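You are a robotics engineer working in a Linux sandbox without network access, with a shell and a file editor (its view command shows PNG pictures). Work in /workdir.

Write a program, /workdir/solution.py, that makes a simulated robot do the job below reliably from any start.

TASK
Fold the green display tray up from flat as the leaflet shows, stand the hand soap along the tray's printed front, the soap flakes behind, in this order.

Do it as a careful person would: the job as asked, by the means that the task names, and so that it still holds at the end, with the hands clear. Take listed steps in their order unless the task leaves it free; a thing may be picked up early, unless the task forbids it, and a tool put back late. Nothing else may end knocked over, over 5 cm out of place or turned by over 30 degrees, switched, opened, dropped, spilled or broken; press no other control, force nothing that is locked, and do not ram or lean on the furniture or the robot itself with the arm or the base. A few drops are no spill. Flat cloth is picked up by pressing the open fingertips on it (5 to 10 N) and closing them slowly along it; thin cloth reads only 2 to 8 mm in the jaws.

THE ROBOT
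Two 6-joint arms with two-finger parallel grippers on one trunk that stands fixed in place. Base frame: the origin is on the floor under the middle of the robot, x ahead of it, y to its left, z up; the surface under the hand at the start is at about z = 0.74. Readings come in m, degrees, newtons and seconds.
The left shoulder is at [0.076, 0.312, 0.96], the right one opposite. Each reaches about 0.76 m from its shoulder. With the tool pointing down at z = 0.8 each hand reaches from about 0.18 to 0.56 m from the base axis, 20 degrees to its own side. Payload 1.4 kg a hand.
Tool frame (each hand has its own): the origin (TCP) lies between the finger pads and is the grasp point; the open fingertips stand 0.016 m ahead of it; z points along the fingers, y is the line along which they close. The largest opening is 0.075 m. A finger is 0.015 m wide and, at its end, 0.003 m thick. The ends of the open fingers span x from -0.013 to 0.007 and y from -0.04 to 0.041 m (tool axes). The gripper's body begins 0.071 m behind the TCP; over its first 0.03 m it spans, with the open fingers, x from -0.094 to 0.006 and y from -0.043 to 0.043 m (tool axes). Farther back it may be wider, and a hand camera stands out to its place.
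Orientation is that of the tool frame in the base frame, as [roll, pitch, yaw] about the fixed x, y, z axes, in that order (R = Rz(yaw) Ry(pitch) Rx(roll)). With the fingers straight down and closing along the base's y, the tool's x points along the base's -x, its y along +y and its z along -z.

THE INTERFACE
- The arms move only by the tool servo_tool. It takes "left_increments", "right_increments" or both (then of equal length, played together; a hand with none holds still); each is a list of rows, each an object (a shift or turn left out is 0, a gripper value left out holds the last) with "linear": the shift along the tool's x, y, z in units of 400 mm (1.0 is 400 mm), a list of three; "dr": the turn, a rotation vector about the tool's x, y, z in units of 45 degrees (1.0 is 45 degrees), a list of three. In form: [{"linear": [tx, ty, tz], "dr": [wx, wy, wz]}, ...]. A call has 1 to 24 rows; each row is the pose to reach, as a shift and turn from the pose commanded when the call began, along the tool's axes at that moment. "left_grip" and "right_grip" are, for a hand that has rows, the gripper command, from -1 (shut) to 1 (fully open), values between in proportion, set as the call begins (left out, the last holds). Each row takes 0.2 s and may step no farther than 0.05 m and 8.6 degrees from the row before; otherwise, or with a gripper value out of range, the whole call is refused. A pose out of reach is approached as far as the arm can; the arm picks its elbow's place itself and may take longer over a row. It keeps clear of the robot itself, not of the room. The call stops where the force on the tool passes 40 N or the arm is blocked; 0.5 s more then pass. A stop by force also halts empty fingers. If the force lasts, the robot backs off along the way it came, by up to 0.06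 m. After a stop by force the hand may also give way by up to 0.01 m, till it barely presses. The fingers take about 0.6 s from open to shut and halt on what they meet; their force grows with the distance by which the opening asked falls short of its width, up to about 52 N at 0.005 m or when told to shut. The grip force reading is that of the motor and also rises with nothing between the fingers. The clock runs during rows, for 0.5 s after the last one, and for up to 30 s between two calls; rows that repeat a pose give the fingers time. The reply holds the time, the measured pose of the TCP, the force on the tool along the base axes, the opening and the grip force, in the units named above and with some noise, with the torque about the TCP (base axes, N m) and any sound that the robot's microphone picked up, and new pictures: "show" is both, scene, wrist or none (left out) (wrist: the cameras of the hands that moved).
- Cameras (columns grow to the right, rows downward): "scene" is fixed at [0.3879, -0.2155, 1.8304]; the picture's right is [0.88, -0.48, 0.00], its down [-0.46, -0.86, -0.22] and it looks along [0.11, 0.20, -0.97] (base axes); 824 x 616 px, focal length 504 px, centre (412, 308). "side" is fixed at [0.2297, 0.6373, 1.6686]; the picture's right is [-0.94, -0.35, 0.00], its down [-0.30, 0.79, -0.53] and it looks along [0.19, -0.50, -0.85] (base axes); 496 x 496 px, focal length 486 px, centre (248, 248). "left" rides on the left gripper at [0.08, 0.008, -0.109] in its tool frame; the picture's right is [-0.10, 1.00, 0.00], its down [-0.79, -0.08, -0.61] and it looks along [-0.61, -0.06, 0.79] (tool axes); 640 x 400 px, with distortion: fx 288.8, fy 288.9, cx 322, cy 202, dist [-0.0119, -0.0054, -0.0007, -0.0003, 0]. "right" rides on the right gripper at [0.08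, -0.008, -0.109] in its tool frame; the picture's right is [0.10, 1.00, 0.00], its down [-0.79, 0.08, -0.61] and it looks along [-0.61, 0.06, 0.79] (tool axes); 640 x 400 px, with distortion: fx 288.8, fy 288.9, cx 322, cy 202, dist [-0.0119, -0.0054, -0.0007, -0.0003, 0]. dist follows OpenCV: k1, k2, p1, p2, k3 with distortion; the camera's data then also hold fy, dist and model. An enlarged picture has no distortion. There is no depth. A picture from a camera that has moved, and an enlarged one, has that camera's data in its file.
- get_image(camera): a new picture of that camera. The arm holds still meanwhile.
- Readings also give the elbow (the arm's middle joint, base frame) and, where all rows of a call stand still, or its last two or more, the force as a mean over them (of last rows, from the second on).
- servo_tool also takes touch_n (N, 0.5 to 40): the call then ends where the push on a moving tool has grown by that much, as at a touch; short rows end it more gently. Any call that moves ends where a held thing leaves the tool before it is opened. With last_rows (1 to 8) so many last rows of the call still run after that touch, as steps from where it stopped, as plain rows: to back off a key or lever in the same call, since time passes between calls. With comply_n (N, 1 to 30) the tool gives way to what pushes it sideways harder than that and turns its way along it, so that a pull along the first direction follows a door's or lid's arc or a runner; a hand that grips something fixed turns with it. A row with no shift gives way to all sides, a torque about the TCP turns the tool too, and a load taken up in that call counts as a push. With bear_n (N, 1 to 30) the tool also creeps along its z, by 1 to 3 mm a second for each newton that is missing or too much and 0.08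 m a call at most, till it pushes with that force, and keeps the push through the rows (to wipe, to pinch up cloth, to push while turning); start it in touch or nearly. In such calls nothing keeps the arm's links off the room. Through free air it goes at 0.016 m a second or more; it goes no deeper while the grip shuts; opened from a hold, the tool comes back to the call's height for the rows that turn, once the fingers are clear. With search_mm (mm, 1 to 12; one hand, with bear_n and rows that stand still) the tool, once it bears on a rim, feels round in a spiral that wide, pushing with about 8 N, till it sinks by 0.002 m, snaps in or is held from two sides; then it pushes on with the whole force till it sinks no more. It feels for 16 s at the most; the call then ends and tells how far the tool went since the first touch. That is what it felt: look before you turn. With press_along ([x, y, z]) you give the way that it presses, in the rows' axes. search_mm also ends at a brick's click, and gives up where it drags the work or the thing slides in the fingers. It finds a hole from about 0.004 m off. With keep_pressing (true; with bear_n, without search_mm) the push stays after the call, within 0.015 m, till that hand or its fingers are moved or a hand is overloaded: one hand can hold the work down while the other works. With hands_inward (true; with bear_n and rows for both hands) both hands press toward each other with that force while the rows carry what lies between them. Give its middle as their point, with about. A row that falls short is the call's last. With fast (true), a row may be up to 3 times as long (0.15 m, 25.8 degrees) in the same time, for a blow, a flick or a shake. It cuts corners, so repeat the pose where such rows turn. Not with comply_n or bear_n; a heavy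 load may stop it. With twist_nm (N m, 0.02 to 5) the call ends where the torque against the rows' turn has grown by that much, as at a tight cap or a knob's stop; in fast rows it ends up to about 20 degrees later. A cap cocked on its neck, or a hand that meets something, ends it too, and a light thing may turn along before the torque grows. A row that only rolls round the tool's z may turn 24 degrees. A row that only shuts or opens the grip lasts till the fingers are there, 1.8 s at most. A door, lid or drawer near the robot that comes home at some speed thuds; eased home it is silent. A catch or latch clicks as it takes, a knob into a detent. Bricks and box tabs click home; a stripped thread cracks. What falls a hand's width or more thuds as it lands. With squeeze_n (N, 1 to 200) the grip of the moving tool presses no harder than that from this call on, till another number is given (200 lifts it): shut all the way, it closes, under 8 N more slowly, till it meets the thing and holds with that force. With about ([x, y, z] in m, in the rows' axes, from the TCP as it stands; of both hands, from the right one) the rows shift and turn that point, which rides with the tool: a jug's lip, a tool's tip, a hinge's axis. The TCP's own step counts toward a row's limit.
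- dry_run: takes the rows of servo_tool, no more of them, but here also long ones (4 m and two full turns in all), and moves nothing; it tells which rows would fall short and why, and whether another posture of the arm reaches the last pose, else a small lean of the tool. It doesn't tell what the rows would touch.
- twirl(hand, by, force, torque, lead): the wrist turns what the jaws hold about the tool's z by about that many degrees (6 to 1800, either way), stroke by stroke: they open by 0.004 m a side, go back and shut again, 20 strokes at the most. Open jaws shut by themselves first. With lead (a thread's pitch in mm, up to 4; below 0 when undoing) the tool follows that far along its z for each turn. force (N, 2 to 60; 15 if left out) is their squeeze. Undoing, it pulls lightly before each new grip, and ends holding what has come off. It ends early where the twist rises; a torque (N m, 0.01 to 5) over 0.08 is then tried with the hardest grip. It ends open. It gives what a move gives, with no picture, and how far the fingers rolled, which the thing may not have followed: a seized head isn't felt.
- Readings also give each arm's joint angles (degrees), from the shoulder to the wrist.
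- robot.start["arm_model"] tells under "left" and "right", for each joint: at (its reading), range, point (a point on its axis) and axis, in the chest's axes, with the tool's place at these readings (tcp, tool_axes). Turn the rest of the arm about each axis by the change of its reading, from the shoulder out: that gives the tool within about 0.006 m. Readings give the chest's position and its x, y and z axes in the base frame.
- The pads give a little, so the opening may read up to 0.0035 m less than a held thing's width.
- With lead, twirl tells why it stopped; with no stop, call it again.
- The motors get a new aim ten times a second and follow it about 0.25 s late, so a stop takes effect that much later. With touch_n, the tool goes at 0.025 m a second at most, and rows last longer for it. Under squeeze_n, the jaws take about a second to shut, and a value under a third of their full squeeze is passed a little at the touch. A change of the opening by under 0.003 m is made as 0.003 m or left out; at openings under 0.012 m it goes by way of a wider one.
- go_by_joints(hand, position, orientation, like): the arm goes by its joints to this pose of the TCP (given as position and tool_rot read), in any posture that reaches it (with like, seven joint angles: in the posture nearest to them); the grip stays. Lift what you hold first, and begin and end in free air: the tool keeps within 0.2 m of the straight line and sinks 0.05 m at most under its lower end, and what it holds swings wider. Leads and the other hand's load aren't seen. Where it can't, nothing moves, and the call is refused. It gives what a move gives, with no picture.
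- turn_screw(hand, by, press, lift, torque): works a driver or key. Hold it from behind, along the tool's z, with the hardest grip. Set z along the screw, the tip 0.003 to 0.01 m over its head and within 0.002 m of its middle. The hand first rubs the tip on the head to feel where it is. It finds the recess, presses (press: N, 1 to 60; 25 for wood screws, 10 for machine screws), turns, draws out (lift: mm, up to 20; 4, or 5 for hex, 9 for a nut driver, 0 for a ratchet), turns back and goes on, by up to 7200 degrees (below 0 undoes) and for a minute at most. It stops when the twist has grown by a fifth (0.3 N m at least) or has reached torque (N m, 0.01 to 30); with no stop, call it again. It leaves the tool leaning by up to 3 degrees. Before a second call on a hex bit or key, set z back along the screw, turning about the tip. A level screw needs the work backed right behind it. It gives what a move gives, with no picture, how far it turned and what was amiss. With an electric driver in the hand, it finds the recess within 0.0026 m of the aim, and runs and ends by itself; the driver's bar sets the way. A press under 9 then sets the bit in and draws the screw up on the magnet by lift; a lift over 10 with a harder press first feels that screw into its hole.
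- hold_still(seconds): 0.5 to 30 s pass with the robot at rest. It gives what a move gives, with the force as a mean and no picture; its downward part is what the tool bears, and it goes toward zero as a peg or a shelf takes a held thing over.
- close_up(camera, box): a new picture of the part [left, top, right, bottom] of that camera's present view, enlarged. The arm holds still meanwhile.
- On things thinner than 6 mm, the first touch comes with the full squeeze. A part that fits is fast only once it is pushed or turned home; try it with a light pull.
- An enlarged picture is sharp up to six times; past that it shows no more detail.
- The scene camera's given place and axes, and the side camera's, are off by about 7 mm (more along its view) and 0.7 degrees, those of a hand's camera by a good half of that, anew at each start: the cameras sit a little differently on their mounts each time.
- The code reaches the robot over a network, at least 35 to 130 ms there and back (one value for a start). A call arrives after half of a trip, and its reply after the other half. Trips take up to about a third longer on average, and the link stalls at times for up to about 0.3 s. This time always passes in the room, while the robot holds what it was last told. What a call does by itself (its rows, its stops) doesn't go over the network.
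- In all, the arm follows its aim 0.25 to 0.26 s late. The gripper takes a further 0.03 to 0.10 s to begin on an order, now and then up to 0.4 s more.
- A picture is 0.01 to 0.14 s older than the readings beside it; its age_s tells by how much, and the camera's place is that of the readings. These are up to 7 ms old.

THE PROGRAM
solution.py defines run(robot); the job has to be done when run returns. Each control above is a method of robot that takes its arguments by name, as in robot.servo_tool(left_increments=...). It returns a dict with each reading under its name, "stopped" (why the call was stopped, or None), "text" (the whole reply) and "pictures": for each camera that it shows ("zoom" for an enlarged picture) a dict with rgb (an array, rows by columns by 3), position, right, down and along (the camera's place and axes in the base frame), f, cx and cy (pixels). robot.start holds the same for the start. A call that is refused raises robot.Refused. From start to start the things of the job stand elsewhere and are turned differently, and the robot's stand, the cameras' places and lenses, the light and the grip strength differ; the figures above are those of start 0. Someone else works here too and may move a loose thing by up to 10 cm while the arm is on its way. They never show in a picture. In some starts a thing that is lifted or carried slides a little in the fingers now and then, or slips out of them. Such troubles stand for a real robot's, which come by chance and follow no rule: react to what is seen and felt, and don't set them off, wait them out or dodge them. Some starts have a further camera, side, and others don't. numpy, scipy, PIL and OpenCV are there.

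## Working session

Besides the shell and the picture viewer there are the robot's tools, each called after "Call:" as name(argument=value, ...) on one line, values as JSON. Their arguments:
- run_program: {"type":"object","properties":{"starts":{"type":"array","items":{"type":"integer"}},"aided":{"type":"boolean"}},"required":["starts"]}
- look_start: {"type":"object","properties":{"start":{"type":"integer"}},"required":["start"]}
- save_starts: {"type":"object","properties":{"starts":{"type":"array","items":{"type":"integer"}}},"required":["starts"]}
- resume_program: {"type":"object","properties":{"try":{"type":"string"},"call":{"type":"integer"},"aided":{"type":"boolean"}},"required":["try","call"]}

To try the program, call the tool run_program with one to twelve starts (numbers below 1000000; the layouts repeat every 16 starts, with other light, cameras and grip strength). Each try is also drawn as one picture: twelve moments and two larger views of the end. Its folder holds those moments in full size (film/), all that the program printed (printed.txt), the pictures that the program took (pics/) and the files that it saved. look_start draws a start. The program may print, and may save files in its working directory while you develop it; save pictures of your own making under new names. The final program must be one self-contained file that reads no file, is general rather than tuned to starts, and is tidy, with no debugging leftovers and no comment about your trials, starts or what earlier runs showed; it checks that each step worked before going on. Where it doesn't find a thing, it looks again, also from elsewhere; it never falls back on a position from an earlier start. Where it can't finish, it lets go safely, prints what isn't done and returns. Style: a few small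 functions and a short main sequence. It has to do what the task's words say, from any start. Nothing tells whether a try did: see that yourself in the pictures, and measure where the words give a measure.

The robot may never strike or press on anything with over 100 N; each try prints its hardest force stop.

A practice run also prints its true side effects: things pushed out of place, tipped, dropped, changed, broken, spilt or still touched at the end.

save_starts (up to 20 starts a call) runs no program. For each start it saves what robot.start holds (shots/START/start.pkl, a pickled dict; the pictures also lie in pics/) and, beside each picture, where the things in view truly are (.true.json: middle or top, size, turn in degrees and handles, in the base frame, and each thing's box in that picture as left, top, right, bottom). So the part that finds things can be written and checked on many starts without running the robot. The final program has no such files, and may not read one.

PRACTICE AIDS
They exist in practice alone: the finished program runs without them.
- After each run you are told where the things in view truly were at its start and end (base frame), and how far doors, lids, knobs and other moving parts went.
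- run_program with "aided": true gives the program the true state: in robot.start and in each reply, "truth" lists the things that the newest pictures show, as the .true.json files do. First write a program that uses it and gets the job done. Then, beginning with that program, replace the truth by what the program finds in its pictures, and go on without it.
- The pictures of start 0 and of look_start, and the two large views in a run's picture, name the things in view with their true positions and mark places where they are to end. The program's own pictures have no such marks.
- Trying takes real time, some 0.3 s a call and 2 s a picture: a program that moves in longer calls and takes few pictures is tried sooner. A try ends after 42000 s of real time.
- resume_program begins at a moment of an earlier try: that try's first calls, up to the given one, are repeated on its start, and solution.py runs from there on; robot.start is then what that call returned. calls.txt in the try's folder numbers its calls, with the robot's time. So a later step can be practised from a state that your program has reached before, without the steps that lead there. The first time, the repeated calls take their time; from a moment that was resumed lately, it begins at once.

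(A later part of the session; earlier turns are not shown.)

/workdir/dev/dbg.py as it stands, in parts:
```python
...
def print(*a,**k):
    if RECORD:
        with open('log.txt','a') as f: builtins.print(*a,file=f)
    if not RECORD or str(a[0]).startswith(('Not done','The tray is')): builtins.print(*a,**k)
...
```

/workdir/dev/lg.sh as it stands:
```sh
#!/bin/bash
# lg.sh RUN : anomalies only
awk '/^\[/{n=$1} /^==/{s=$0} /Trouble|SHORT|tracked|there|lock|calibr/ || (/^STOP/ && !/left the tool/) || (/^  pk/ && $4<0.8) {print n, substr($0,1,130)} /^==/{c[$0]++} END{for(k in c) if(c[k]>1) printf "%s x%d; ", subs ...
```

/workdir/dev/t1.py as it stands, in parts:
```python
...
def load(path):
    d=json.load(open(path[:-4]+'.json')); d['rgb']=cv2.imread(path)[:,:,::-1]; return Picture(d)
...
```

```bash
cd /workdir; for s in 37 45 32 19; do echo "== $s"; dev/lg.sh 079_start$s | cut -c1-190 | head -24; done
```

```text
== 37
 calibrated 0.99 [ 0.6  0.3  0.6  2.2  1.9 -0.6] [-0.3  0.   1.2  1.7 -1.4  0.8]
[44]   pk 81 r 0.78 tip 0,0,0 f 1,0,2,0,1,0
[108]   there soap [0.6603 0.3923] 86.34668 128
[130]   there soap [0.6603 0.3923] 80.04883 128
[151]   there soap [0.6603 0.3923] 77.20996 128
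[171] Trouble: a wall was not gripped
[171]   there soap [0.6603 0.3923] 73.73828 128
[190] Trouble: a wall was not gripped
[190]   there soap [0.6603 0.3923] 69.96875 122
[208] STOP stopped in row 6 (right hand): the force on the tool passed its limit at 40 N (the readings are from after the
[208] Trouble: stopped in row 6 (right hand): the force on the tool passed its limit at 40 N (the readings are from after the stop); the
[208]   there soap [0.6603 0.3923] 64.0 83
[247] Trouble: a wall was not gripped
[247]   there soap [0.6603 0.3923] 96.640625 128
[266] Trouble: a wall was not gripped
[266]   there soap [0.6603 0.3923] 83.90137 121
raise the near wall x11; 
== 45
 calibrated 0.99 [ 1.9  0.9 -0.8 -0.4  0.7 -0.7] [-1.2 -0.   1.1  1.5  0.7 -0.6]
[49]   there soap [0.6356 0.312 ] 0.0 14
[109]   there flakes [ 0.6984 -0.4091] 36.873047 64
[109]   there soap [0.636  0.3123] 11.0 31
[150] STOP stopped in row 18 (left hand): the force on the tool passed its limit at 40 N (the readings are from after the
[150] Trouble: stopped in row 18 (left hand): the force on the tool passed its limit at 40 N (the readings are from after the stop); the
[150]   there flakes [ 0.6984 -0.4091] 32.625 64
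[150]   there soap [0.6367 0.3127] 6.21875 26
[191]   there soap [0.6384 0.3148] 0.0 24
[241]   there soap [0.6357 0.3121] 0.0 22
[284]   there flakes [ 0.6987 -0.4082] 45.01367 64
[284]   there soap [0.6388 0.313 ] 0.14355469 25
[333]   there flakes [ 0.6987 -0.4082] 36.564453 64
[333]   there soap [0.6386 0.315 ] 2.0 20
[382]   there flakes [ 0.6987 -0.4082] 24.84375 64
[382]   there soap [0.636  0.3123] 8.0 27
[424]   there soap [0.6363 0.3123] 0.0 27
[468]   there soap [0.6383 0.315 ] 0.0 23
[517]   there flakes [ 0.6986 -0.4091] 45.688477 64
[517]   there soap [0.6358 0.3121] 1.0 27
[560]   there flakes [ 0.6986 -0.4091] 41.021484 64
[560]   there soap [0.639  0.3131] 2.25 31
[607]   there soap [0.6383 0.3151] 0.45117188 34
[656]   there soap [0.6358 0.3123] 0.0 38
== 32
 calibrated 0.99 [-1.   0.1  0.8  1.8 -0.1  1.5] [ 1.5  0.4  0.3 -0.2  1.6 -0.7]
[37] Trouble: the fingers did not get round a box
[364] SHORT right ['arm can: row 10 (row 10: the arm would meet the other arm; short by 0.007 m and 2.0 degrees)']
[364] Trouble: the right arm fell short of a pose
[392] SHORT right ['arm can: row 10 (row 10: the arm would meet the other arm; short by 0.011 m and 3.0 degrees)']
[392] Trouble: the right arm fell short of a pose
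[419] Trouble: the left arm cannot reach that far
[442] Trouble: the left arm cannot reach that far
raise the near wall x6; raise the far wall x3; roll the left end over x6; fold the left ears in x2; 
== 19
 calibrated 0.98 [ 1.   1.  -0.2  1.7  1.1  1.1] [-0.6  0.7  0.4  2.6  0.1 -3. ]
[188] STOP stopped in row 6 (right hand): the force on the tool passed its limit at 40 N (the readings are from after the
[188] Trouble: stopped in row 6 (right hand): the force on the tool passed its limit at 40 N (the readings are from after the stop); the
[895]   tracked [0.77 0.8  0.75]
[1017]   tracked [0.79]
[1241] STOP stopped in row 3 (left hand): the force on the tool passed its limit at 51 N (the readings are from after the 
[1241] Trouble: stopped in row 3 (left hand): the force on the tool passed its limit at 51 N (the readings are from after the stop); the 
raise the near wall x5; raise the far wall x3; fold the left ears in x3; 
```

```bash
cd /workdir && for s in 37 45 32 19; do echo "== $s"; grep "^\[\|^==\|^edge\|Trouble" runs/079_start$s/log.txt | sed 's/ [0-9]*s / /; s/^== /    /' | paste -sd' ' | sed 's/ \[/\n[/g' | cut -c1-150 | head -22; done
```

```text
== 37
edge 0.330 s[0.61 0.28] s[0.66 0.39] s[0.55 0.5 ] f[ 0.44 -0.25]
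[44] 0.473,0.100,-4 err -11,4,0.6     raise the near wall
[108] 0.444,0.009,-4 err -11,3,-0.4     raise the near wall
[130] 0.446,0.010,-4 err -12,3,-0.1 W-13/10     raise the near wall
[151] 0.447,0.010,-4 err -11,3,-0.1 W-19/18     raise the near wall
[171] 0.448,0.011,-4 err -11,3,-0.1 W-25/24     raise the near wall Trouble: a wall was not gripped
[190] 0.461,0.011,-4 err -12,3,0.5 W-25/25     raise the near wall Trouble: a wall was not gripped
[208] 0.475,0.012,-3 err -12,4,-0.4 W-25/25     raise the near wall Trouble: stopped in row 6 (right hand): the force on the tool passed its limit at 
[228] 0.476,0.010,-3 err -11,2,-0.3 W-24/25     raise the near wall
[247] 0.448,-0.001,-5 err -10,2,0.2 W-24/25     raise the near wall Trouble: a wall was not gripped
[266] 0.464,-0.001,-4 err -12,2,0.5 W-25/25     raise the near wall Trouble: a wall was not gripped
[284] 0.477,-0.001,-5 err -12,3,0.2 W-25/25     raise the near wall
== 45
edge 0.295 s[0.4  0.34] s[0.52 0.28] s[0.64 0.31] f[ 0.38 -0.26] f[ 0.7  -0.41]
[49] 0.460,0.049,65 err -2,-10,-1.3     raise the near wall
[109] 0.421,0.020,67 err -2,-8,-0.8     raise the near wall
[150] 0.423,0.023,67 err -2,-8,-1.3     raise the near wall Trouble: stopped in row 18 (left hand): the force on the tool passed its limit at 40 N (th
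[191] 0.427,0.028,66 err -2,-8,-0.9     raise the near wall
[241] 0.416,0.013,67 err -2,-8,-1.4     raise the near wall
[284] 0.419,0.016,66 err -2,-8,-0.7     raise the near wall
[333] 0.422,0.019,66 err -2,-9,-1.0     raise the near wall
[382] 0.426,0.023,65 err -1,-9,-0.5     raise the near wall
[424] 0.429,0.027,65 err -2,-8,-1.0     raise the near wall
[468] 0.415,0.011,66 err -2,-9,-1.1     raise the near wall
[517] 0.417,0.015,66 err -2,-8,-1.4 W-2/4     raise the near wall
[560] 0.420,0.019,65 err -1,-7,-1.1 W-21/22     raise the near wall
[607] 0.420,0.019,65 err -2,-8,-0.9 W-39/40     raise the near wall
[656] 0.405,0.009,39 err -2,-8,-1.1 W-81/81     raise the far wall
[698] 0.406,0.010,39 err -2,-8,-1.3 W-81/81     raise the far wall
[745] 0.408,0.011,38 err -1,-8,-0.6 W-81/81     raise the far wall
[790] 0.408,0.010,38 err -1,-8,-0.6 W-81/81     raise the far wall
[832] 0.409,0.011,38 err -1,-8,-0.8 W-81/81     raise the far wall
[879] 0.409,0.012,38 err -2,-8,-0.9 W-80/81     raise the far wall
[926] 0.410,0.013,38 err -2,-8,-1.2 W-80/81     raise the far wall
[968] 0.411,0.014,38 err -2,-7,-0.5 W-80/81     raise the far wall
== 32
edge 0.340 s[0.47 0.3 ] s[0.45 0.46] s[0.67 0.3 ] f[ 0.63 -0.3 ] f[ 0.41 -0.28]
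[37] 0.479,0.014,-29 err -6,6,1.2     raise the near wall Trouble: the fingers did not get round a box
[94] 0.479,0.014,-29 err -6,6,1.1     raise the near wall
[111] 0.459,-0.002,-29 err -6,4,0.6     raise the near wall
[131] 0.462,-0.003,-29 err -5,3,0.8 W-14/15     raise the near wall
[152] 0.463,-0.003,-29 err -5,4,0.9 W-27/28     raise the near wall
[171] 0.462,-0.003,-29 err -6,3,0.9 W-36/37     raise the near wall
[195] 0.453,-0.004,-50 err -5,4,0.9 W-82/82     raise the far wall
[215] 0.453,-0.003,-50 err -5,4,0.7 W+20/21 W-82/82     raise the far wall
[235] 0.454,-0.005,-50 err -5,3,0.9 W+36/37 W-82/82     raise the far wall
[259] 0.456,-0.007,-50 err -5,4,1.1 W+85/84 W-81/80     find the printed front
[269] 0.456,-0.006,-50 err -5,5,1.1 W+83/84 W-80/80     fold the left ears in
[285] 0.423,-0.004,-1 err -5,2,0.5 W+83/83 W-82/82     fold the left ears in
[312] 0.422,-0.004,0 err -6,2,1.0 W+83/84 W-82/82 E++88/87 E-+86/86     fold the right ears in
[339] 0.421,-0.003,-1 err -6,3,1.2 W+83/84 W-83/82 E++88/87 E-+86/86 E+-91/87 E--89/88     roll the left end over
[364] 0.422,-0.001,-1 err -5,5,1.3 W+77/77 W-82/82 E++88/87 E-+86/86 I+11/15 E+-88/87 E--89/88     roll the left end over Trouble: the right arm fell 
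[392] 0.428,-0.011,-4 err -5,5,0.8 W+77/78 W-83/82 E++87/87 E-+86/88 O+52/50 T+20/35 I+43/27 E+-87/87 E--89/88     roll the left end over Trouble: the
[419] 0.438,-0.016,-7 err -5,7,1.4 W+80/81 W-82/82 E++87/87 E-+86/87 O+55/49 T+20/38 I+43/28 E+-87/86 E--88/88     roll the left end over Trouble: the
[442] 0.437,-0.018,-7 err -5,6,1.2 W+80/80 W-83/82 E++87/87 E-+86/87 O+51/49 T+24/38 I+42/27 E+-87/86 E--88/88     roll the left end over Trouble: the
[465] 0.436,-0.021,-7 err -6,4,1.2 W+79/80 W-83/82 E++87/87 E-+86/87 O+49/49 T+9/37 I+58/27 E+-87/86 E--88/88     roll the left end over
== 19
edge 0.240 f[ 0.54 -0.45] f[ 0.32 -0.48]
[55] 0.442,-0.141,-38 err -11,-5,-0.3     raise the near wall
[188] 0.388,-0.020,-43 err -9,-4,-0.3     raise the near wall Trouble: stopped in row 6 (right hand): the force on the tool passed its limit at 40 N (
[309] 0.389,-0.021,-43 err -9,-4,-0.3     raise the near wall
[425] 0.391,-0.023,-43 err -9,-5,0.1 W-22/22     raise the near wall
[540] 0.391,-0.024,-43 err -9,-5,-0.0 W-39/39     raise the near wall
[662] 0.368,-0.011,-30 err -8,-4,0.0 W-81/82     raise the far wall
[779] 0.367,-0.010,-30 err -8,-4,-0.2 W+19/21 W-81/82     raise the far wall
[895] 0.367,-0.011,-30 err -9,-4,0.1 W+37/38 W-81/82     raise the far wall
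[1017] 0.374,-0.002,-30 err -9,-3,0.2 W+83/83 W-81/81     find the printed front
[1128] 0.373,-0.001,-30 err -10,-2,0.4 W+83/83 W-82/81     fold the left ears in
[1241] 0.389,-0.003,-3 err -7,-4,-0.1 W+82/83 W-83/84     fold the left ears in Trouble: stopped in row 3 (left hand): the force on the tool passed it
[1355] 0.390,-0.006,-4 err -8,-3,-0.0 W+82/82 W-84/84 E-+88/1     fold the left ears in
```

```bash
cd /workdir && cat dev/replay.py; ls runs/079_start19 | grep "^c[0-9]" | head -20 | tr '\n' ' '; python3 dev/mont.py v/a.png 3 0.6 $(ls runs/079_start19/c0*.png | head -4) $(ls runs/079_start45/c0*.png | head -1) $(ls runs/079_start45/c0*.png | sed -n 3p); cat dev/mont.py
```

```text
# usage: exec this, then w=replay('062_start9',141,stop=200)
exec(open('/workdir/dev/off.py').read())
RECORD=False
class Stop(Exception): pass
def replies(run):
    out={}
    with open(f'/workdir/runs/{run}/replies.pkl','rb') as f:
        while True:
            try: n,name,k,r=pickle.load(f)
            except EOFError: return out
            out[n]=(name,k,r)
def picture_data(run,n,R=None):
    r=(R or replies(run))[n][2]; p=dict(next(iter(r['pictures'].values()))); p['rgb']=cv2.imread(f'/workdir/runs/{run}/c%03d.png'%n)[...,::-1]; return p
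class Replayer:
    class Refused(Exception): pass
    def __init__(s,run,n,stop):
        s.run,s.n,s.stop,s.R=run,n,stop,replies(run); p=f'/workdir/runs/{run}/start.pkl'
        s.start=pickle.load(open(p,'rb')) if os.path.exists(p) else None
    def __getattr__(s,name):
        def call(**k):
            s.n+=1
            if s.n>s.stop or s.n not in s.R: raise Stop(s.n)
            nm,k0,r=s.R[s.n]
            if nm!=name: raise Stop(f'diverged at {s.n}: {name} for {nm}')
            if isinstance(r,str): raise s.Refused(r)
            r=dict(r)
            if r['pictures']: r['pictures']={c:picture_data(s.run,s.n,s.R) for c in r['pictures']}
            return r
        return call
def replay(run,pre=None,stop=10**9):
    global WORLD
    rb=Replayer(run,pre or 0,stop)
    try:
        if pre: WORLD=restore(rb,f'{run}/pre{pre}'); work(WORLD)
        else:
            WORLD=World(Counted(rb))
            for a in WORLD.arms.values(): a.get_in_step()
            any(attempt(WORLD,explore) for _ in range(4)); work(WORLD)
    except Stop as e: print('stop',e)
    return WORLD
def show(run,n,p,things,reach=3):
    return draw(p,dict(pic=picture_data(run,n)),things,reach)
c007.png c010.png c012.png c014.png c017.png c019.png c021.png c024.png c026.png c028.png c030.png c032.png c034.png c036.png c038.png c042.png c044.png c048.png c050.png c053.png import sys,cv2,numpy as np
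def mont(files,out,cols=2,scale=1.0,labels=None):
    ims=[cv2.imread(f) if isinstance(f,str) else f for f in files]
    ims=[cv2.resize(i,None,fx=scale,fy=scale,interpolation=cv2.INTER_AREA if scale<1 else cv2.INTER_CUBIC) for i in ims]
    h=max(i.shape[0] for i in ims); w=max(i.shape[1] for i in ims)
    rows=(len(ims)+cols-1)//cols
    M=np.zeros((rows*h,cols*w,3),np.uint8)
    for k,i in enumerate(ims):
        r,c=divmod(k,cols); M[r*h:r*h+i.shape[0],c*w:c*w+i.shape[1]]=i
        t=labels[k] if labels else (files[k].split('/')[-1] if isinstance(files[k],str) else str(k))
        cv2.putText(M,t,(c*w+4,r*h+16),0,0.5,(0,0,255),2)
    cv2.imwrite(out,M)
if __name__=='__main__':
    mont(sys.argv[4:],sys.argv[1],int(sys.argv[2]),float(sys.argv[3]))
```

View /workdir/v/a.png

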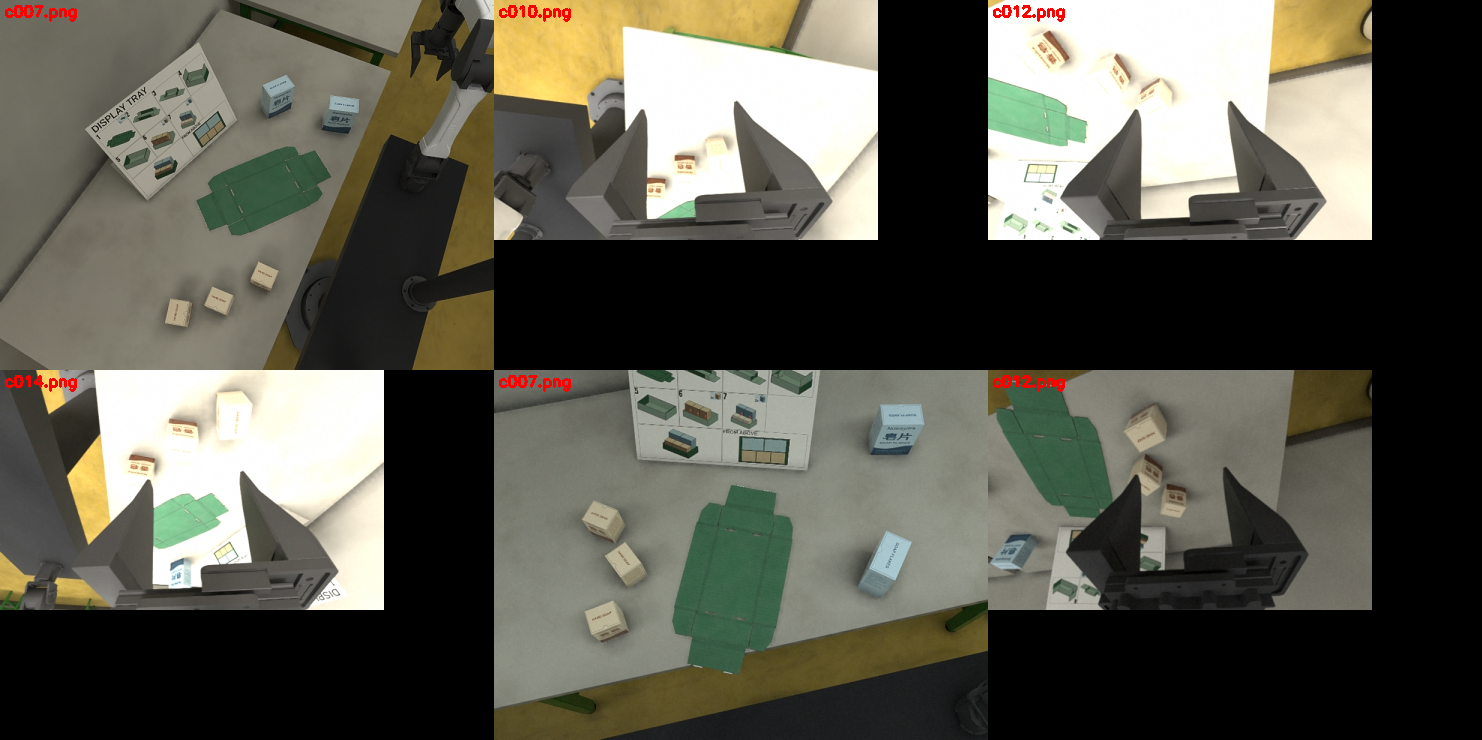

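Call:
save_starts(starts=[100,101,102,103,104,105,106,107,108,109,110,111,112,113,114,115,116,117,118,119])

```text
shots/100: start.pkl, pics/000_scene.true.json, pics/000_right.true.json, pics/000_left.true.json, pics/000_side.true.json
shots/101: start.pkl, pics/000_scene.true.json, pics/000_right.true.json, pics/000_left.true.json, pics/000_side.true.json
shots/102: start.pkl, pics/000_scene.true.json, pics/000_right.true.json, pics/000_left.true.json, pics/000_side.true.json
shots/103: start.pkl, pics/000_scene.true.json, pics/000_right.true.json, pics/000_left.true.json, pics/000_side.true.json
shots/104: start.pkl, pics/000_scene.true.json, pics/000_right.true.json, pics/000_left.true.json, pics/000_side.true.json
shots/105: start.pkl, pics/000_scene.true.json, pics/000_right.true.json, pics/000_left.true.json, pics/000_side.true.json
shots/106: start.pkl, pics/000_scene.true.json, pics/000_right.true.json, pics/000_left.true.json, pics/000_side.true.json
shots/107: start.pkl, pics/000_scene.true.json, pics/000_right.true.json, pics/000_left.true.json, pics/000_side.true.json
shots/108: start.pkl, pics/000_scene.true.json, pics/000_right.true.json, pics/000_left.true.json, pics/000_side.true.json
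shots/109: start.pkl, pics/000_scene.true.json, pics/000_right.true.json, pics/000_left.true.json, pics/000_side.true.json
shots/110: start.pkl, pics/000_scene.true.json, pics/000_right.true.json, pics/000_left.true.json, pics/000_side.true.json
shots/111: start.pkl, pics/000_scene.true.json, pics/000_right.true.json, pics/000_left.true.json, pics/000_side.true.json
shots/112: start.pkl, pics/000_scene.true.json, pics/000_right.true.json, pics/000_left.true.json, pics/000_side.true.json
shots/113: start.pkl, pics/000_scene.true.json, pics/000_right.true.json, pics/000_left.true.json, pics/000_side.true.json
shots/114: start.pkl, pics/000_scene.true.json, pics/000_right.true.json, pics/000_left.true.json, pics/000_side.true.json
shots/115: start.pkl, pics/000_scene.true.json, pics/000_right.true.json, pics/000_left.true.json, pics/000_side.true.json
shots/116: start.pkl, pics/000_scene.true.json, pics/000_right.true.json, pics/000_left.true.json, pics/000_side.true.json
shots/117: start.pkl, pics/000_scene.true.json, pics/000_right.true.json, pics/000_left.true.json, pics/000_side.true.json
shots/118: start.pkl, pics/000_scene.true.json, pics/000_right.true.json, pics/000_left.true.json, pics/000_side.true.json
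shots/119: start.pkl, pics/000_scene.true.json, pics/000_right.true.json, pics/000_left.true.json, pics/000_side.true.json
```

Call:
save_starts(starts=[120,121,122,123,124,125,126,127,128,129,130,131,132,133,134,135,19,45,37,32])

```text
shots/120: start.pkl, pics/000_scene.true.json, pics/000_right.true.json, pics/000_left.true.json, pics/000_side.true.json
shots/121: start.pkl, pics/000_scene.true.json, pics/000_right.true.json, pics/000_left.true.json, pics/000_side.true.json
shots/122: start.pkl, pics/000_scene.true.json, pics/000_right.true.json, pics/000_left.true.json, pics/000_side.true.json
shots/123: start.pkl, pics/000_scene.true.json, pics/000_right.true.json, pics/000_left.true.json, pics/000_side.true.json
shots/124: start.pkl, pics/000_scene.true.json, pics/000_right.true.json, pics/000_left.true.json, pics/000_side.true.json
shots/125: start.pkl, pics/000_scene.true.json, pics/000_right.true.json, pics/000_left.true.json, pics/000_side.true.json
shots/126: start.pkl, pics/000_scene.true.json, pics/000_right.true.json, pics/000_left.true.json, pics/000_side.true.json
shots/127: start.pkl, pics/000_scene.true.json, pics/000_right.true.json, pics/000_left.true.json, pics/000_side.true.json
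shots/128: start.pkl, pics/000_scene.true.json, pics/000_right.true.json, pics/000_left.true.json, pics/000_side.true.json
shots/129: start.pkl, pics/000_scene.true.json, pics/000_right.true.json, pics/000_left.true.json, pics/000_side.true.json
shots/130: start.pkl, pics/000_scene.true.json, pics/000_right.true.json, pics/000_left.true.json, pics/000_side.true.json
shots/131: start.pkl, pics/000_scene.true.json, pics/000_right.true.json, pics/000_left.true.json, pics/000_side.true.json
shots/132: start.pkl, pics/000_scene.true.json, pics/000_right.true.json, pics/000_left.true.json, pics/000_side.true.json
shots/133: start.pkl, pics/000_scene.true.json, pics/000_right.true.json, pics/000_left.true.json, pics/000_side.true.json
shots/134: start.pkl, pics/000_scene.true.json, pics/000_right.true.json, pics/000_left.true.json, pics/000_side.true.json
shots/135: start.pkl, pics/000_scene.true.json, pics/000_right.true.json, pics/000_left.true.json, pics/000_side.true.json
shots/19: start.pkl, pics/000_scene.true.json, pics/000_right.true.json, pics/000_left.true.json, pics/000_side.true.json
shots/45: start.pkl, pics/000_scene.true.json, pics/000_right.true.json, pics/000_left.true.json, pics/000_side.true.json
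shots/37: start.pkl, pics/000_scene.true.json, pics/000_right.true.json, pics/000_left.true.json, pics/000_side.true.json
shots/32: start.pkl, pics/000_scene.true.json, pics/000_right.true.json, pics/000_left.true.json, pics/000_side.true.json
```

```bash
cd /workdir && cat > /tmp/e.py <<'E'
import cv2,numpy as np,glob,pickle
for n in list(range(16))+[19,32,37,45]+list(range(100,136)):
    s=pickle.load(open(f'shots/{n}/start.pkl','rb')); o=[]
    for c in ('scene','side','left','right'):
        if c not in s['pictures']: o.append('  -    '); continue
        a=np.asarray(s['pictures'][c]['rgb']); f=a[::3,::3].reshape(-1,3).astype(float); g=f[(np.ptp(f,axis=1)<.22*f.max(1))]
        o.append('%3d/%2d%%'%(np.percentile(g.mean(1),75),100*(f.max(1)>=252).mean()))
    print('%3d(%2d)'%(n,n%16),*o,end='\n' if n%2 else '  |  ')
E
python3 /tmp/e.py
```

```text
  0( 0) 169/ 1% 137/ 0% 137/ 0% 144/ 0%  |    1( 1) 149/ 0% 161/ 0% 128/ 0% 164/ 0%
  2( 2) 126/ 0% 130/ 0% 119/ 0% 140/ 0%  |    3( 3) 146/ 0% 139/ 0% 131/ 0% 157/ 0%
  4( 4) 124/ 0% 120/ 0%  86/ 0% 134/ 0%  |    5( 5) 133/ 0% 141/ 0% 126/ 0% 146/ 0%
  6( 6) 158/ 3% 134/ 0% 130/ 0% 130/ 0%  |    7( 7)  93/ 0% 112/ 0% 111/ 0% 110/ 0%
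  8( 8) 155/ 0% 170/ 0% 163/ 0% 131/ 0%  |    9( 9) 145/ 0% 168/ 0% 170/ 0% 162/ 0%
 10(10) 143/ 0% 149/ 0% 151/ 0% 151/ 0%  |   11(11) 114/ 0% 113/ 0% 129/ 0% 131/ 0%
 12(12) 118/ 0% 121/ 0% 122/ 0% 126/ 0%  |   13(13) 138/ 0% 126/ 0% 130/ 0% 114/ 0%
 14(14) 125/ 0% 128/ 0% 136/ 0% 144/ 0%  |   15(15) 130/ 0% 124/ 0% 114/ 0% 164/ 0%
 19( 3) 117/ 0% 116/ 0% 254/48% 115/ 0%
 32( 0) 120/ 0% 111/ 0% 105/ 0% 131/ 0%  |   37( 5) 141/ 0% 144/ 0% 152/ 0% 140/ 0%
 45(13) 130/ 0% 135/ 0% 123/ 0% 137/ 0%
100( 4)  92/ 0% 145/ 0% 137/ 0% 147/ 0%  |  101( 5) 141/ 0% 128/ 0% 133/ 0% 149/ 0%
102( 6) 120/ 0% 136/ 0% 107/ 0% 136/ 0%  |  103( 7) 127/ 0% 125/ 0% 115/ 0% 121/ 0%
104( 8) 132/ 0% 123/ 0% 114/ 0% 129/ 0%  |  105( 9) 127/ 0% 120/ 0% 140/ 0% 105/ 0%
106(10) 111/ 0% 122/ 0% 120/ 0% 110/ 0%  |  107(11) 150/ 0% 155/ 0% 156/ 0% 142/ 0%
108(12) 136/ 0% 139/ 0% 138/ 0% 137/ 0%  |  109(13) 132/ 0% 117/ 0% 118/ 0% 108/ 0%
110(14) 137/ 0% 121/ 0% 123/ 0% 112/ 0%  |  111(15) 115/ 0% 129/ 0% 132/ 0% 126/ 0%
112( 0) 145/ 0% 151/ 1% 158/ 0% 129/ 0%  |  113( 1) 161/ 2% 158/ 0% 160/ 0% 138/ 0%
114( 2) 145/ 0% 150/ 0% 138/ 0% 152/ 0%  |  115( 3) 122/ 0% 128/ 0% 125/ 0% 126/ 0%
116( 4) 182/ 1% 141/ 0% 155/ 0% 142/ 0%  |  117( 5) 137/ 0% 141/ 0% 149/ 0% 127/ 0%
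118( 6) 170/ 2% 164/ 1% 181/ 0% 140/ 0%  |  119( 7) 118/ 0% 137/ 0% 127/ 0% 115/ 0%
120( 8) 135/ 0% 138/ 0% 127/ 0% 120/ 0%  |  121( 9) 148/ 0% 116/ 0% 121/ 0% 127/ 0%
122(10) 132/ 0% 143/ 0% 129/ 0% 127/ 0%  |  123(11) 134/ 0% 121/ 0% 113/ 0% 117/ 0%
124(12) 117/ 0% 118/ 0% 108/ 0% 109/ 0%  |  125(13) 134/ 0% 120/ 0% 147/ 0% 131/ 0%
126(14) 178/ 4% 149/ 0% 145/ 0% 172/ 0%  |  127(15) 120/ 0% 113/ 0% 111/ 0% 113/ 0%
128( 0) 120/ 0% 106/ 0% 128/ 0% 113/ 0%  |  129( 1) 148/ 0% 139/ 0% 141/ 0% 144/ 0%
130( 2) 122/ 0% 124/ 0% 121/ 0% 141/ 0%  |  131( 3) 120/ 0% 129/ 0% 119/ 0% 121/ 0%
132( 4) 111/ 0% 112/ 0% 116/ 0% 120/ 0%  |  133( 5) 133/ 0% 141/ 0% 134/ 0% 133/ 0%
134( 6) 112/ 0% 112/ 0% 120/ 0% 110/ 0%  |  135( 7) 129/ 0% 155/ 0% 118/ 0% 147/ 0%
```

```bash
cd /workdir && ls && wc -l src/* && du -sh runs && cat mk.sh && cat src/a_geom.py src/b_blank.py
```

```text
dev
mk.sh
pics
runs
shots
solution.py
src
start0
v
  100 src/a_geom.py
   74 src/b_blank.py
  182 src/c_vision.py
  236 src/d_arm.py
  115 src/e_tray.py
  319 src/f_look.py
  253 src/g_boxes.py
  338 src/h_fold.py
   91 src/i_main.py
 1708 total
1.4G	runs
#!/bin/bash
cd /workdir; cat src/*.py dev/dbg.py > solution.py; for l in "$@"; do if [ -f "$l" ]; then cat "$l"; else echo "$l"; fi >> solution.py; done; python3 -c "exec(open('solution.py').read())"
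"""Fold the display tray from its flat blank and stand the soap and the soap flakes in it."""
import contextlib
import copy
import itertools

import cv2
import numpy as np
from scipy.spatial.transform import Rotation

X, Y, Z = np.eye(3)
TABLE = 0.74
SIGNS = (1, -1)


class Trouble(Exception):
    """A step that cannot be carried out."""


# ---------------------------------------------------------------- geometry

def sind(deg):
    return np.sin(np.radians(deg))


def cosd(deg):
    return np.cos(np.radians(deg))


def wrap(deg, period=360):
    return (deg + period / 2) % period - period / 2


def unit(v):
    return np.asarray(v, float) / np.linalg.norm(v)


def rot(axis, deg):
    return cv2.Rodrigues(np.asarray(axis, float) * np.radians(deg))[0]


def rotvec(R):
    return Rotation.from_matrix(R).as_rotvec()


def pose(R=np.eye(3), p=(0, 0, 0)):
    T = np.eye(4)
    T[:3, :3], T[:3, 3] = R, p
    return T


def on_table(x, y, yaw):
    return pose(rot(Z, yaw), (x, y, TABLE))


def yaw_of(T):
    return np.degrees(np.arctan2(T[1, 0], T[0, 0]))


def inv(T):
    return pose(T[:3, :3].T, -T[:3, :3].T @ T[:3, 3])


def apply(T, points):
    return np.asarray(points, float) @ T[:3, :3].T + T[:3, 3]


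def raised(T, dz):
    return pose(T[:3, :3], T[:3, 3] + dz * Z)


def nudged(T, x):
    """A pose shifted by x[:3] and turned in place by x[3:] degrees."""
    return pose(rot(x[3:], 1) @ T[:3, :3], T[:3, 3] + x[:3])


def blend(A, B, s):
    turn = cv2.Rodrigues(rotvec(A[:3, :3].T @ B[:3, :3]) * s)[0]
    return pose(A[:3, :3] @ turn, A[:3, 3] + (B[:3, 3] - A[:3, 3]) * s)


def apart(A, B):
    """Distance in metres and in degrees between two poses."""
    return np.array([np.linalg.norm(A[:3, 3] - B[:3, 3]),
                     np.degrees(np.linalg.norm(rotvec(A[:3, :3].T @ B[:3, :3])))])


def cuboid(*spans):
    return np.array(list(itertools.product(*spans)), float)


def gaps(points, thing):
    """How far these points lie outside the box round a thing."""
    corners, points = apply(inv(thing.T), thing.corners()), apply(inv(thing.T), points)
    return np.linalg.norm(points - np.clip(points, corners.min(0), corners.max(0)), axis=-1)


def clearance(parts, things):
    """The least gap between some convex parts and some things."""
    points = np.vstack([(part[:, None] + part).reshape(-1, 3) / 2 for part in parts])
    return min(gaps(points, thing).min() for thing in things)


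# ---------------------------------------------------------------- the blank
# Tray frame: origin on the table under the floor's middle, x across the tray, y along it.
# A flap is named by its kind and by the signs of the sides that it lies on.

CARD = 0.003
HALF_WIDTH, HALF_LENGTH, WALL = 0.0615, 0.1084, 0.052
EAR_HINGE, TOP_HINGE, INNER_HINGE, FLAP_END = 0.105, 0.1613, 0.1681, 0.2184


def rectangle(x0, x1, y0, y1):
    return np.array([(x0, y0), (x1, y0), (x1, y1), (x0, y1)], float)


def blank_panels():
    """Each panel's parent, hinge point, hinge axis and outline, as they lie flat."""
    panels = {'floor': (None, None, None, rectangle(-HALF_WIDTH, HALF_WIDTH, -HALF_LENGTH, HALF_LENGTH))}
    ear = np.array([(112, 105), (109.7, 136), (96.3, 161.5), (67, 161.5), (64, 158), (64, 105)]) / 1000
    inner = np.array([(-0.0587, INNER_HINGE), (0.0587, INNER_HINGE), (0.0558, FLAP_END), (-0.0558, FLAP_END)])
    for s in SIGNS:
        panels['wall', s] = ('floor', s * HALF_WIDTH * X, -s * Y,
                             rectangle(HALF_WIDTH, HALF_WIDTH + WALL, -0.1054, 0.1054) * (s, 1))
    for e in SIGNS:
        for s in SIGNS:
            panels['ear', s, e] = (('wall', s), e * EAR_HINGE * Y, e * X, ear * (s, e))
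        panels['outer', e] = ('floor', e * HALF_LENGTH * Y, e * X,
                              rectangle(-0.0628, 0.0628, HALF_LENGTH, TOP_HINGE) * (1, e))
        panels['top', e] = (('outer', e), e * TOP_HINGE * Y, e * X,
                            rectangle(-0.0587, 0.0587, TOP_HINGE, INNER_HINGE) * (1, e))
        panels['inner', e] = (('top', e), e * INNER_HINGE * Y, e * X, inner * (1, e))
    return panels


PANELS = blank_panels()
FLAPS = list(PANELS)[1:]
SLOTS = [rectangle(0.0195, 0.045, 0.0992, 0.1037) * (s, e) for s in SIGNS for e in SIGNS]


def panel_poses(angles):
    """Where each panel's middle plane stands in the tray frame, given the angles of the flaps."""
    poses = {'floor': pose(p=CARD / 2 * Z)}
    for name, angle in zip(FLAPS, angles):
        parent, point, axis, _ = PANELS[name]
        R = rot(axis, angle)
        poses[name] = poses[parent] @ pose(R, point - R @ point)
    return np.array(list(poses.values()))


def inside(outline, points):
    """Which of the plane points lie in a convex outline."""
    along = np.roll(outline, -1, 0) - outline
    d = points[:, None] - outline
    cross = along[:, 0] * d[..., 1] - along[:, 1] * d[..., 0]
    return (cross >= 0).all(1) | (cross <= 0).all(1)


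def rim(outline, outward=1):
    """Rows of x, y and the outward direction, every 4 mm along an outline."""
    rows = []
    for a, b in zip(outline, np.roll(outline, -1, 0)):
        n = max(1, round(np.linalg.norm(b - a) / 0.004))
        out = unit([b[1] - a[1], a[0] - b[0]])
        out *= outward * np.sign(out @ (a - outline.mean(0)))
        rows += [np.r_[a + (b - a) * (k + 0.5) / n, out] for k in range(n)]
    return rows


OUTLINES = [panel[3] for panel in PANELS.values()]
CORNERS = np.array([np.pad(np.pad(outline, ((0, 6 - len(outline)), (0, 0)), 'edge'), ((0, 0), (0, 1)))
                    for outline in OUTLINES])
RIMS = [(k, row) for k, outline in enumerate(OUTLINES) for row in rim(outline)]
RIMS += [(0, row) for slot in SLOTS for row in rim(slot, -1)]
RIM_PANEL, RIM = map(np.array, zip(*RIMS))
```

```bash
cd /workdir && cat src/c_vision.py
```

```text
# ---------------------------------------------------------------- pictures

class Picture:
    """A picture with its lens, its camera's pose and masks of the colours that matter."""

    def __init__(self, data):
        U, _, Vt = np.linalg.svd(np.c_[data['right'], data['down'], data['along']])
        given = pose(U @ Vt, data['position'])
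        self.stand, self.nudge = lambda: given, np.zeros(6)
        self.f = np.array([data['f'], data.get('fy', data['f'])])
        self.centre = np.array([data['cx'], data['cy']]) - 0.5
        self.dist = np.array(data.get('dist', np.zeros(5)), float)
        rgb = np.asarray(data['rgb'], np.float32)
        few = rgb[::4, ::4].reshape(-1, 3)
        grey = few[(np.ptp(few, axis=1) < 0.22 * few.max(1)) & (few.max(1) > 60)]
        neutral = np.median(grey, 0) if len(grey) > 100 else np.full(3, 128, np.float32)
        r, g, b = cv2.split(cv2.GaussianBlur(rgb / neutral, (0, 0), 0.7))
        self.light = (r + g + b) / 3
        green = (2 * g - r - b) / (r + g + b + 0.25)
        warm = (r - b) / (r + g + b + 0.25) + 0.025 * (self.light - 1)
        rough = cv2.morphologyEx(self.light, cv2.MORPH_GRADIENT, np.ones((3, 3))) > 0.1 * self.light
        self.levels = {'tray': 2 * g - r - b, 'soap': warm - 2 * np.maximum(green - 0.02, 0),
                       'flakes': -warm - np.maximum(green - 0.02, 0)}
        self.masks = {'tray': g - np.maximum(r, b) > 0.11 * (g + 0.06),
                      'soap': (warm > 0.025) & (green < 0.04) & (self.light > 0.3),
                      'flakes': (warm < np.where(self.light > 0.55, -0.028, -0.09)) & (green < 0.06),
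                      'table': (np.hypot(warm, green) < 0.04) & (self.light > 0.5) & ~rough}
        self.blocked = np.zeros(g.shape, np.float32)

    @property
    def T(self):
        return nudged(self.stand(), self.nudge)

    def project(self, points):
        """Pixels of points given in the camera's frame."""
        xy = points[..., :2] / np.maximum(points[..., 2:], 0.005)
        x, y = np.clip(xy[..., 0], -2, 2), np.clip(xy[..., 1], -2, 2)
        r2 = np.minimum(x * x + y * y, 2.5)
        k1, k2, p1, p2, k3 = self.dist
        tangential = np.stack([2 * p1 * x * y + p2 * (r2 + 2 * x * x), p1 * (r2 + 2 * y * y) + 2 * p2 * x * y], -1)
        return (xy * (1 + r2 * (k1 + r2 * (k2 + r2 * k3)))[..., None] + tangential) * self.f + self.centre

    def pixels(self, points):
        """Pixels of points given in the base frame."""
        return self.project(apply(inv(self.T), points))

    def rays(self, pixels):
        """Directions in the camera's frame that the pixels look along."""
        rays = np.c_[(pixels - self.centre) / self.f, np.ones(len(pixels))]
        for _ in range(3):
            rays[:, :2] -= (self.project(rays) - pixels) / self.f
        return rays

    def without(self, parts):
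        """A copy in which whatever lies behind these convex parts counts as hidden."""
        picture = copy.copy(self)
        picture.blocked = self.blocked.copy()
        for part in parts:
            part = apply(inv(self.T), part)
            if (part[:, 2] > 0.01).sum() > 2:
                hull = cv2.convexHull(self.project(part[part[:, 2] > 0.01]).astype(np.int32))
                cv2.fillConvexPoly(picture.blocked, hull, 1)
        return picture

    def shows(self, kind, points):
        """How much of a colour shows at these points: 0 to 1, or NaN where they are hidden."""
        pixels = self.pixels(points)
        shown = sample(self.masks[kind], pixels)
        return np.where(sample(self.blocked, pixels, 1.0) > 0.01, np.nan, shown)


def sample(image, pixels, border=0.0):
    grid = pixels.astype(np.float32).reshape(len(pixels), -1, 2)
    values = cv2.remap(image.astype(np.float32), grid[..., 0], grid[..., 1], cv2.INTER_LINEAR, borderValue=border)
    return values.reshape(pixels.shape[:-1])


def find_steps(picture, kind, pixels, normals, reach):
    """How far along each normal a colour ends (NaN where it doesn't), and which of the pixels are in view."""
    offsets = np.arange(-reach - 3, reach + 3.1, 0.5)
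    lines = pixels[:, None] + normals[:, None] * offsets[:, None]
    level, mask = sample(picture.levels[kind], lines), sample(picture.masks[kind], lines)
    hidden = sample(picture.blocked, lines, 1.0) > 0.01
    drop = level[:, 3:-9] + level[:, 4:-8] - level[:, 8:-4] - level[:, 9:-3]
    valid = (mask[:, :-12] > 0.9) & (np.minimum(mask[:, 10:-2], mask[:, 12:]) < 0.1)
    valid &= ~(hidden[:, :-12] | hidden[:, 6:-6] | hidden[:, 12:])
    in_view, offsets = ~hidden[:, np.abs(offsets + 1) < 4].any(1), offsets[6:-6]
    score = np.where(valid, drop, 0) * (1 - 0.5 * np.abs(offsets) / reach)
    near = np.clip(score.argmax(1), 2, len(offsets) - 3)[:, None] + np.arange(-2, 3)
    weight = np.maximum(np.take_along_axis(drop, near, 1), 1e-6) ** 2
    found = (weight * offsets[near]).sum(1) / weight.sum(1)
    return np.where((score.max(1) > 0) & in_view, found, np.nan), in_view


def match(picture, thing, reach):
    """A function that gives by how many pixels a thing's outline misses the edges found near it now."""
    points, normals = thing.outline(picture)
    if not len(normals):
        return lambda: np.zeros(0), 0
    pixels = picture.pixels(points())
    found, in_view = find_steps(picture, thing.kind, pixels, normals, reach)
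    seen = pixels + normals * found[:, None]
    return lambda: ((picture.pixels(points()) - seen) * normals).sum(1)[np.isfinite(found)], in_view.sum()


class Unknowns:
    """Arrays that a fit may change in place, each with the spread by which it may be off (0 where it is known)."""

    def __init__(self, *pairs):
        self.slots = [(array, k, spread) for array, spreads in pairs
                      for k, spread in enumerate(np.broadcast_to(spreads, len(array))) if spread]
        self.start = [array[k] for array, k, _ in self.slots]
        self.x = np.zeros(len(self.slots))

    def set(self, x):
        """Put each one x spreads from where it started."""
        for (array, k, spread), start, value in zip(self.slots, self.start, x):
            array[k] = start + spread * value


def fit(sightings, unknowns, reaches):
    """Fit the outlines of (picture, thing) pairs to the edges seen; tells what share of them then matches."""
    x = unknowns.x

    def errors(x):
        unknowns.set(x)
        return np.concatenate([error() for error, _ in matches])

    for reach in reaches:
        matches = [match(picture, thing, reach) for picture, thing in sightings]
        for _ in range(3):
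            r = errors(x)
            J = np.stack([errors(x + d) - r for d in np.eye(len(x)) * 1e-3], 1) * 1e3
            scale = max(0.8, reach / 3)
            w = 1 / (1 + (r / scale) ** 2) ** 2 / (1.5 + scale / 4) ** 2
            x -= np.linalg.solve(J.T @ (J * w[:, None]) + np.eye(len(x)), J.T @ (w * r) + x)
        unknowns.set(x)
    return (np.abs(errors(x)) < reaches[-1] / 2).sum() / max(sum(expected for _, expected in matches), 30)


def search(thing, pictures, unknowns):
    """Change the unknowns, in ever finer steps, so that a thing's faces cover its colour best."""
    votes = [cv2.resize((2 * picture.masks[thing.kind] - 1.0) * (1 - picture.blocked), None, fx=0.25, fy=0.25,
                        interpolation=cv2.INTER_AREA) for picture in pictures]

    def cover(x):
        unknowns.set(x)
        faces, total = thing.faces(), -2 * x @ x
        for picture, vote in zip(pictures, votes):
            canvas = np.zeros(vote.shape, np.uint8)
            for face in picture.pixels(faces):
                cv2.fillConvexPoly(canvas, (face * 4 - 6).astype(np.int32), 1, shift=4)
            total += vote[canvas > 0].sum()
        return total

    x = unknowns.x
    best = cover(x)
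    for step in (1, 0.5, 0.25, 0.12, 0.06):
        while True:
            before = best
            for d in np.r_[np.eye(len(x)), -np.eye(len(x))] * step:
                score = cover(x + d)
                if score > best:
                    best, x[:] = score, x + d
            if best == before:
                break
    return cover(x)


def chain_outline(picture, corners, path, count):
    """Points and pixel normals along edges (pairs of indices into corners()) that run clockwise in the picture."""
    first, second = np.repeat(path, count, 0).T
    share = np.tile((np.arange(count) + 0.5) / count, len(path))[:, None]
    along = picture.pixels(corners()[second]) - picture.pixels(corners()[first])
    normals = along[:, ::-1] * (1, -1) / (np.linalg.norm(along, axis=1, keepdims=True) + 1e-9)

    def points():
        at = corners()
        return at[first] * (1 - share) + at[second] * share
    return points, normals
```

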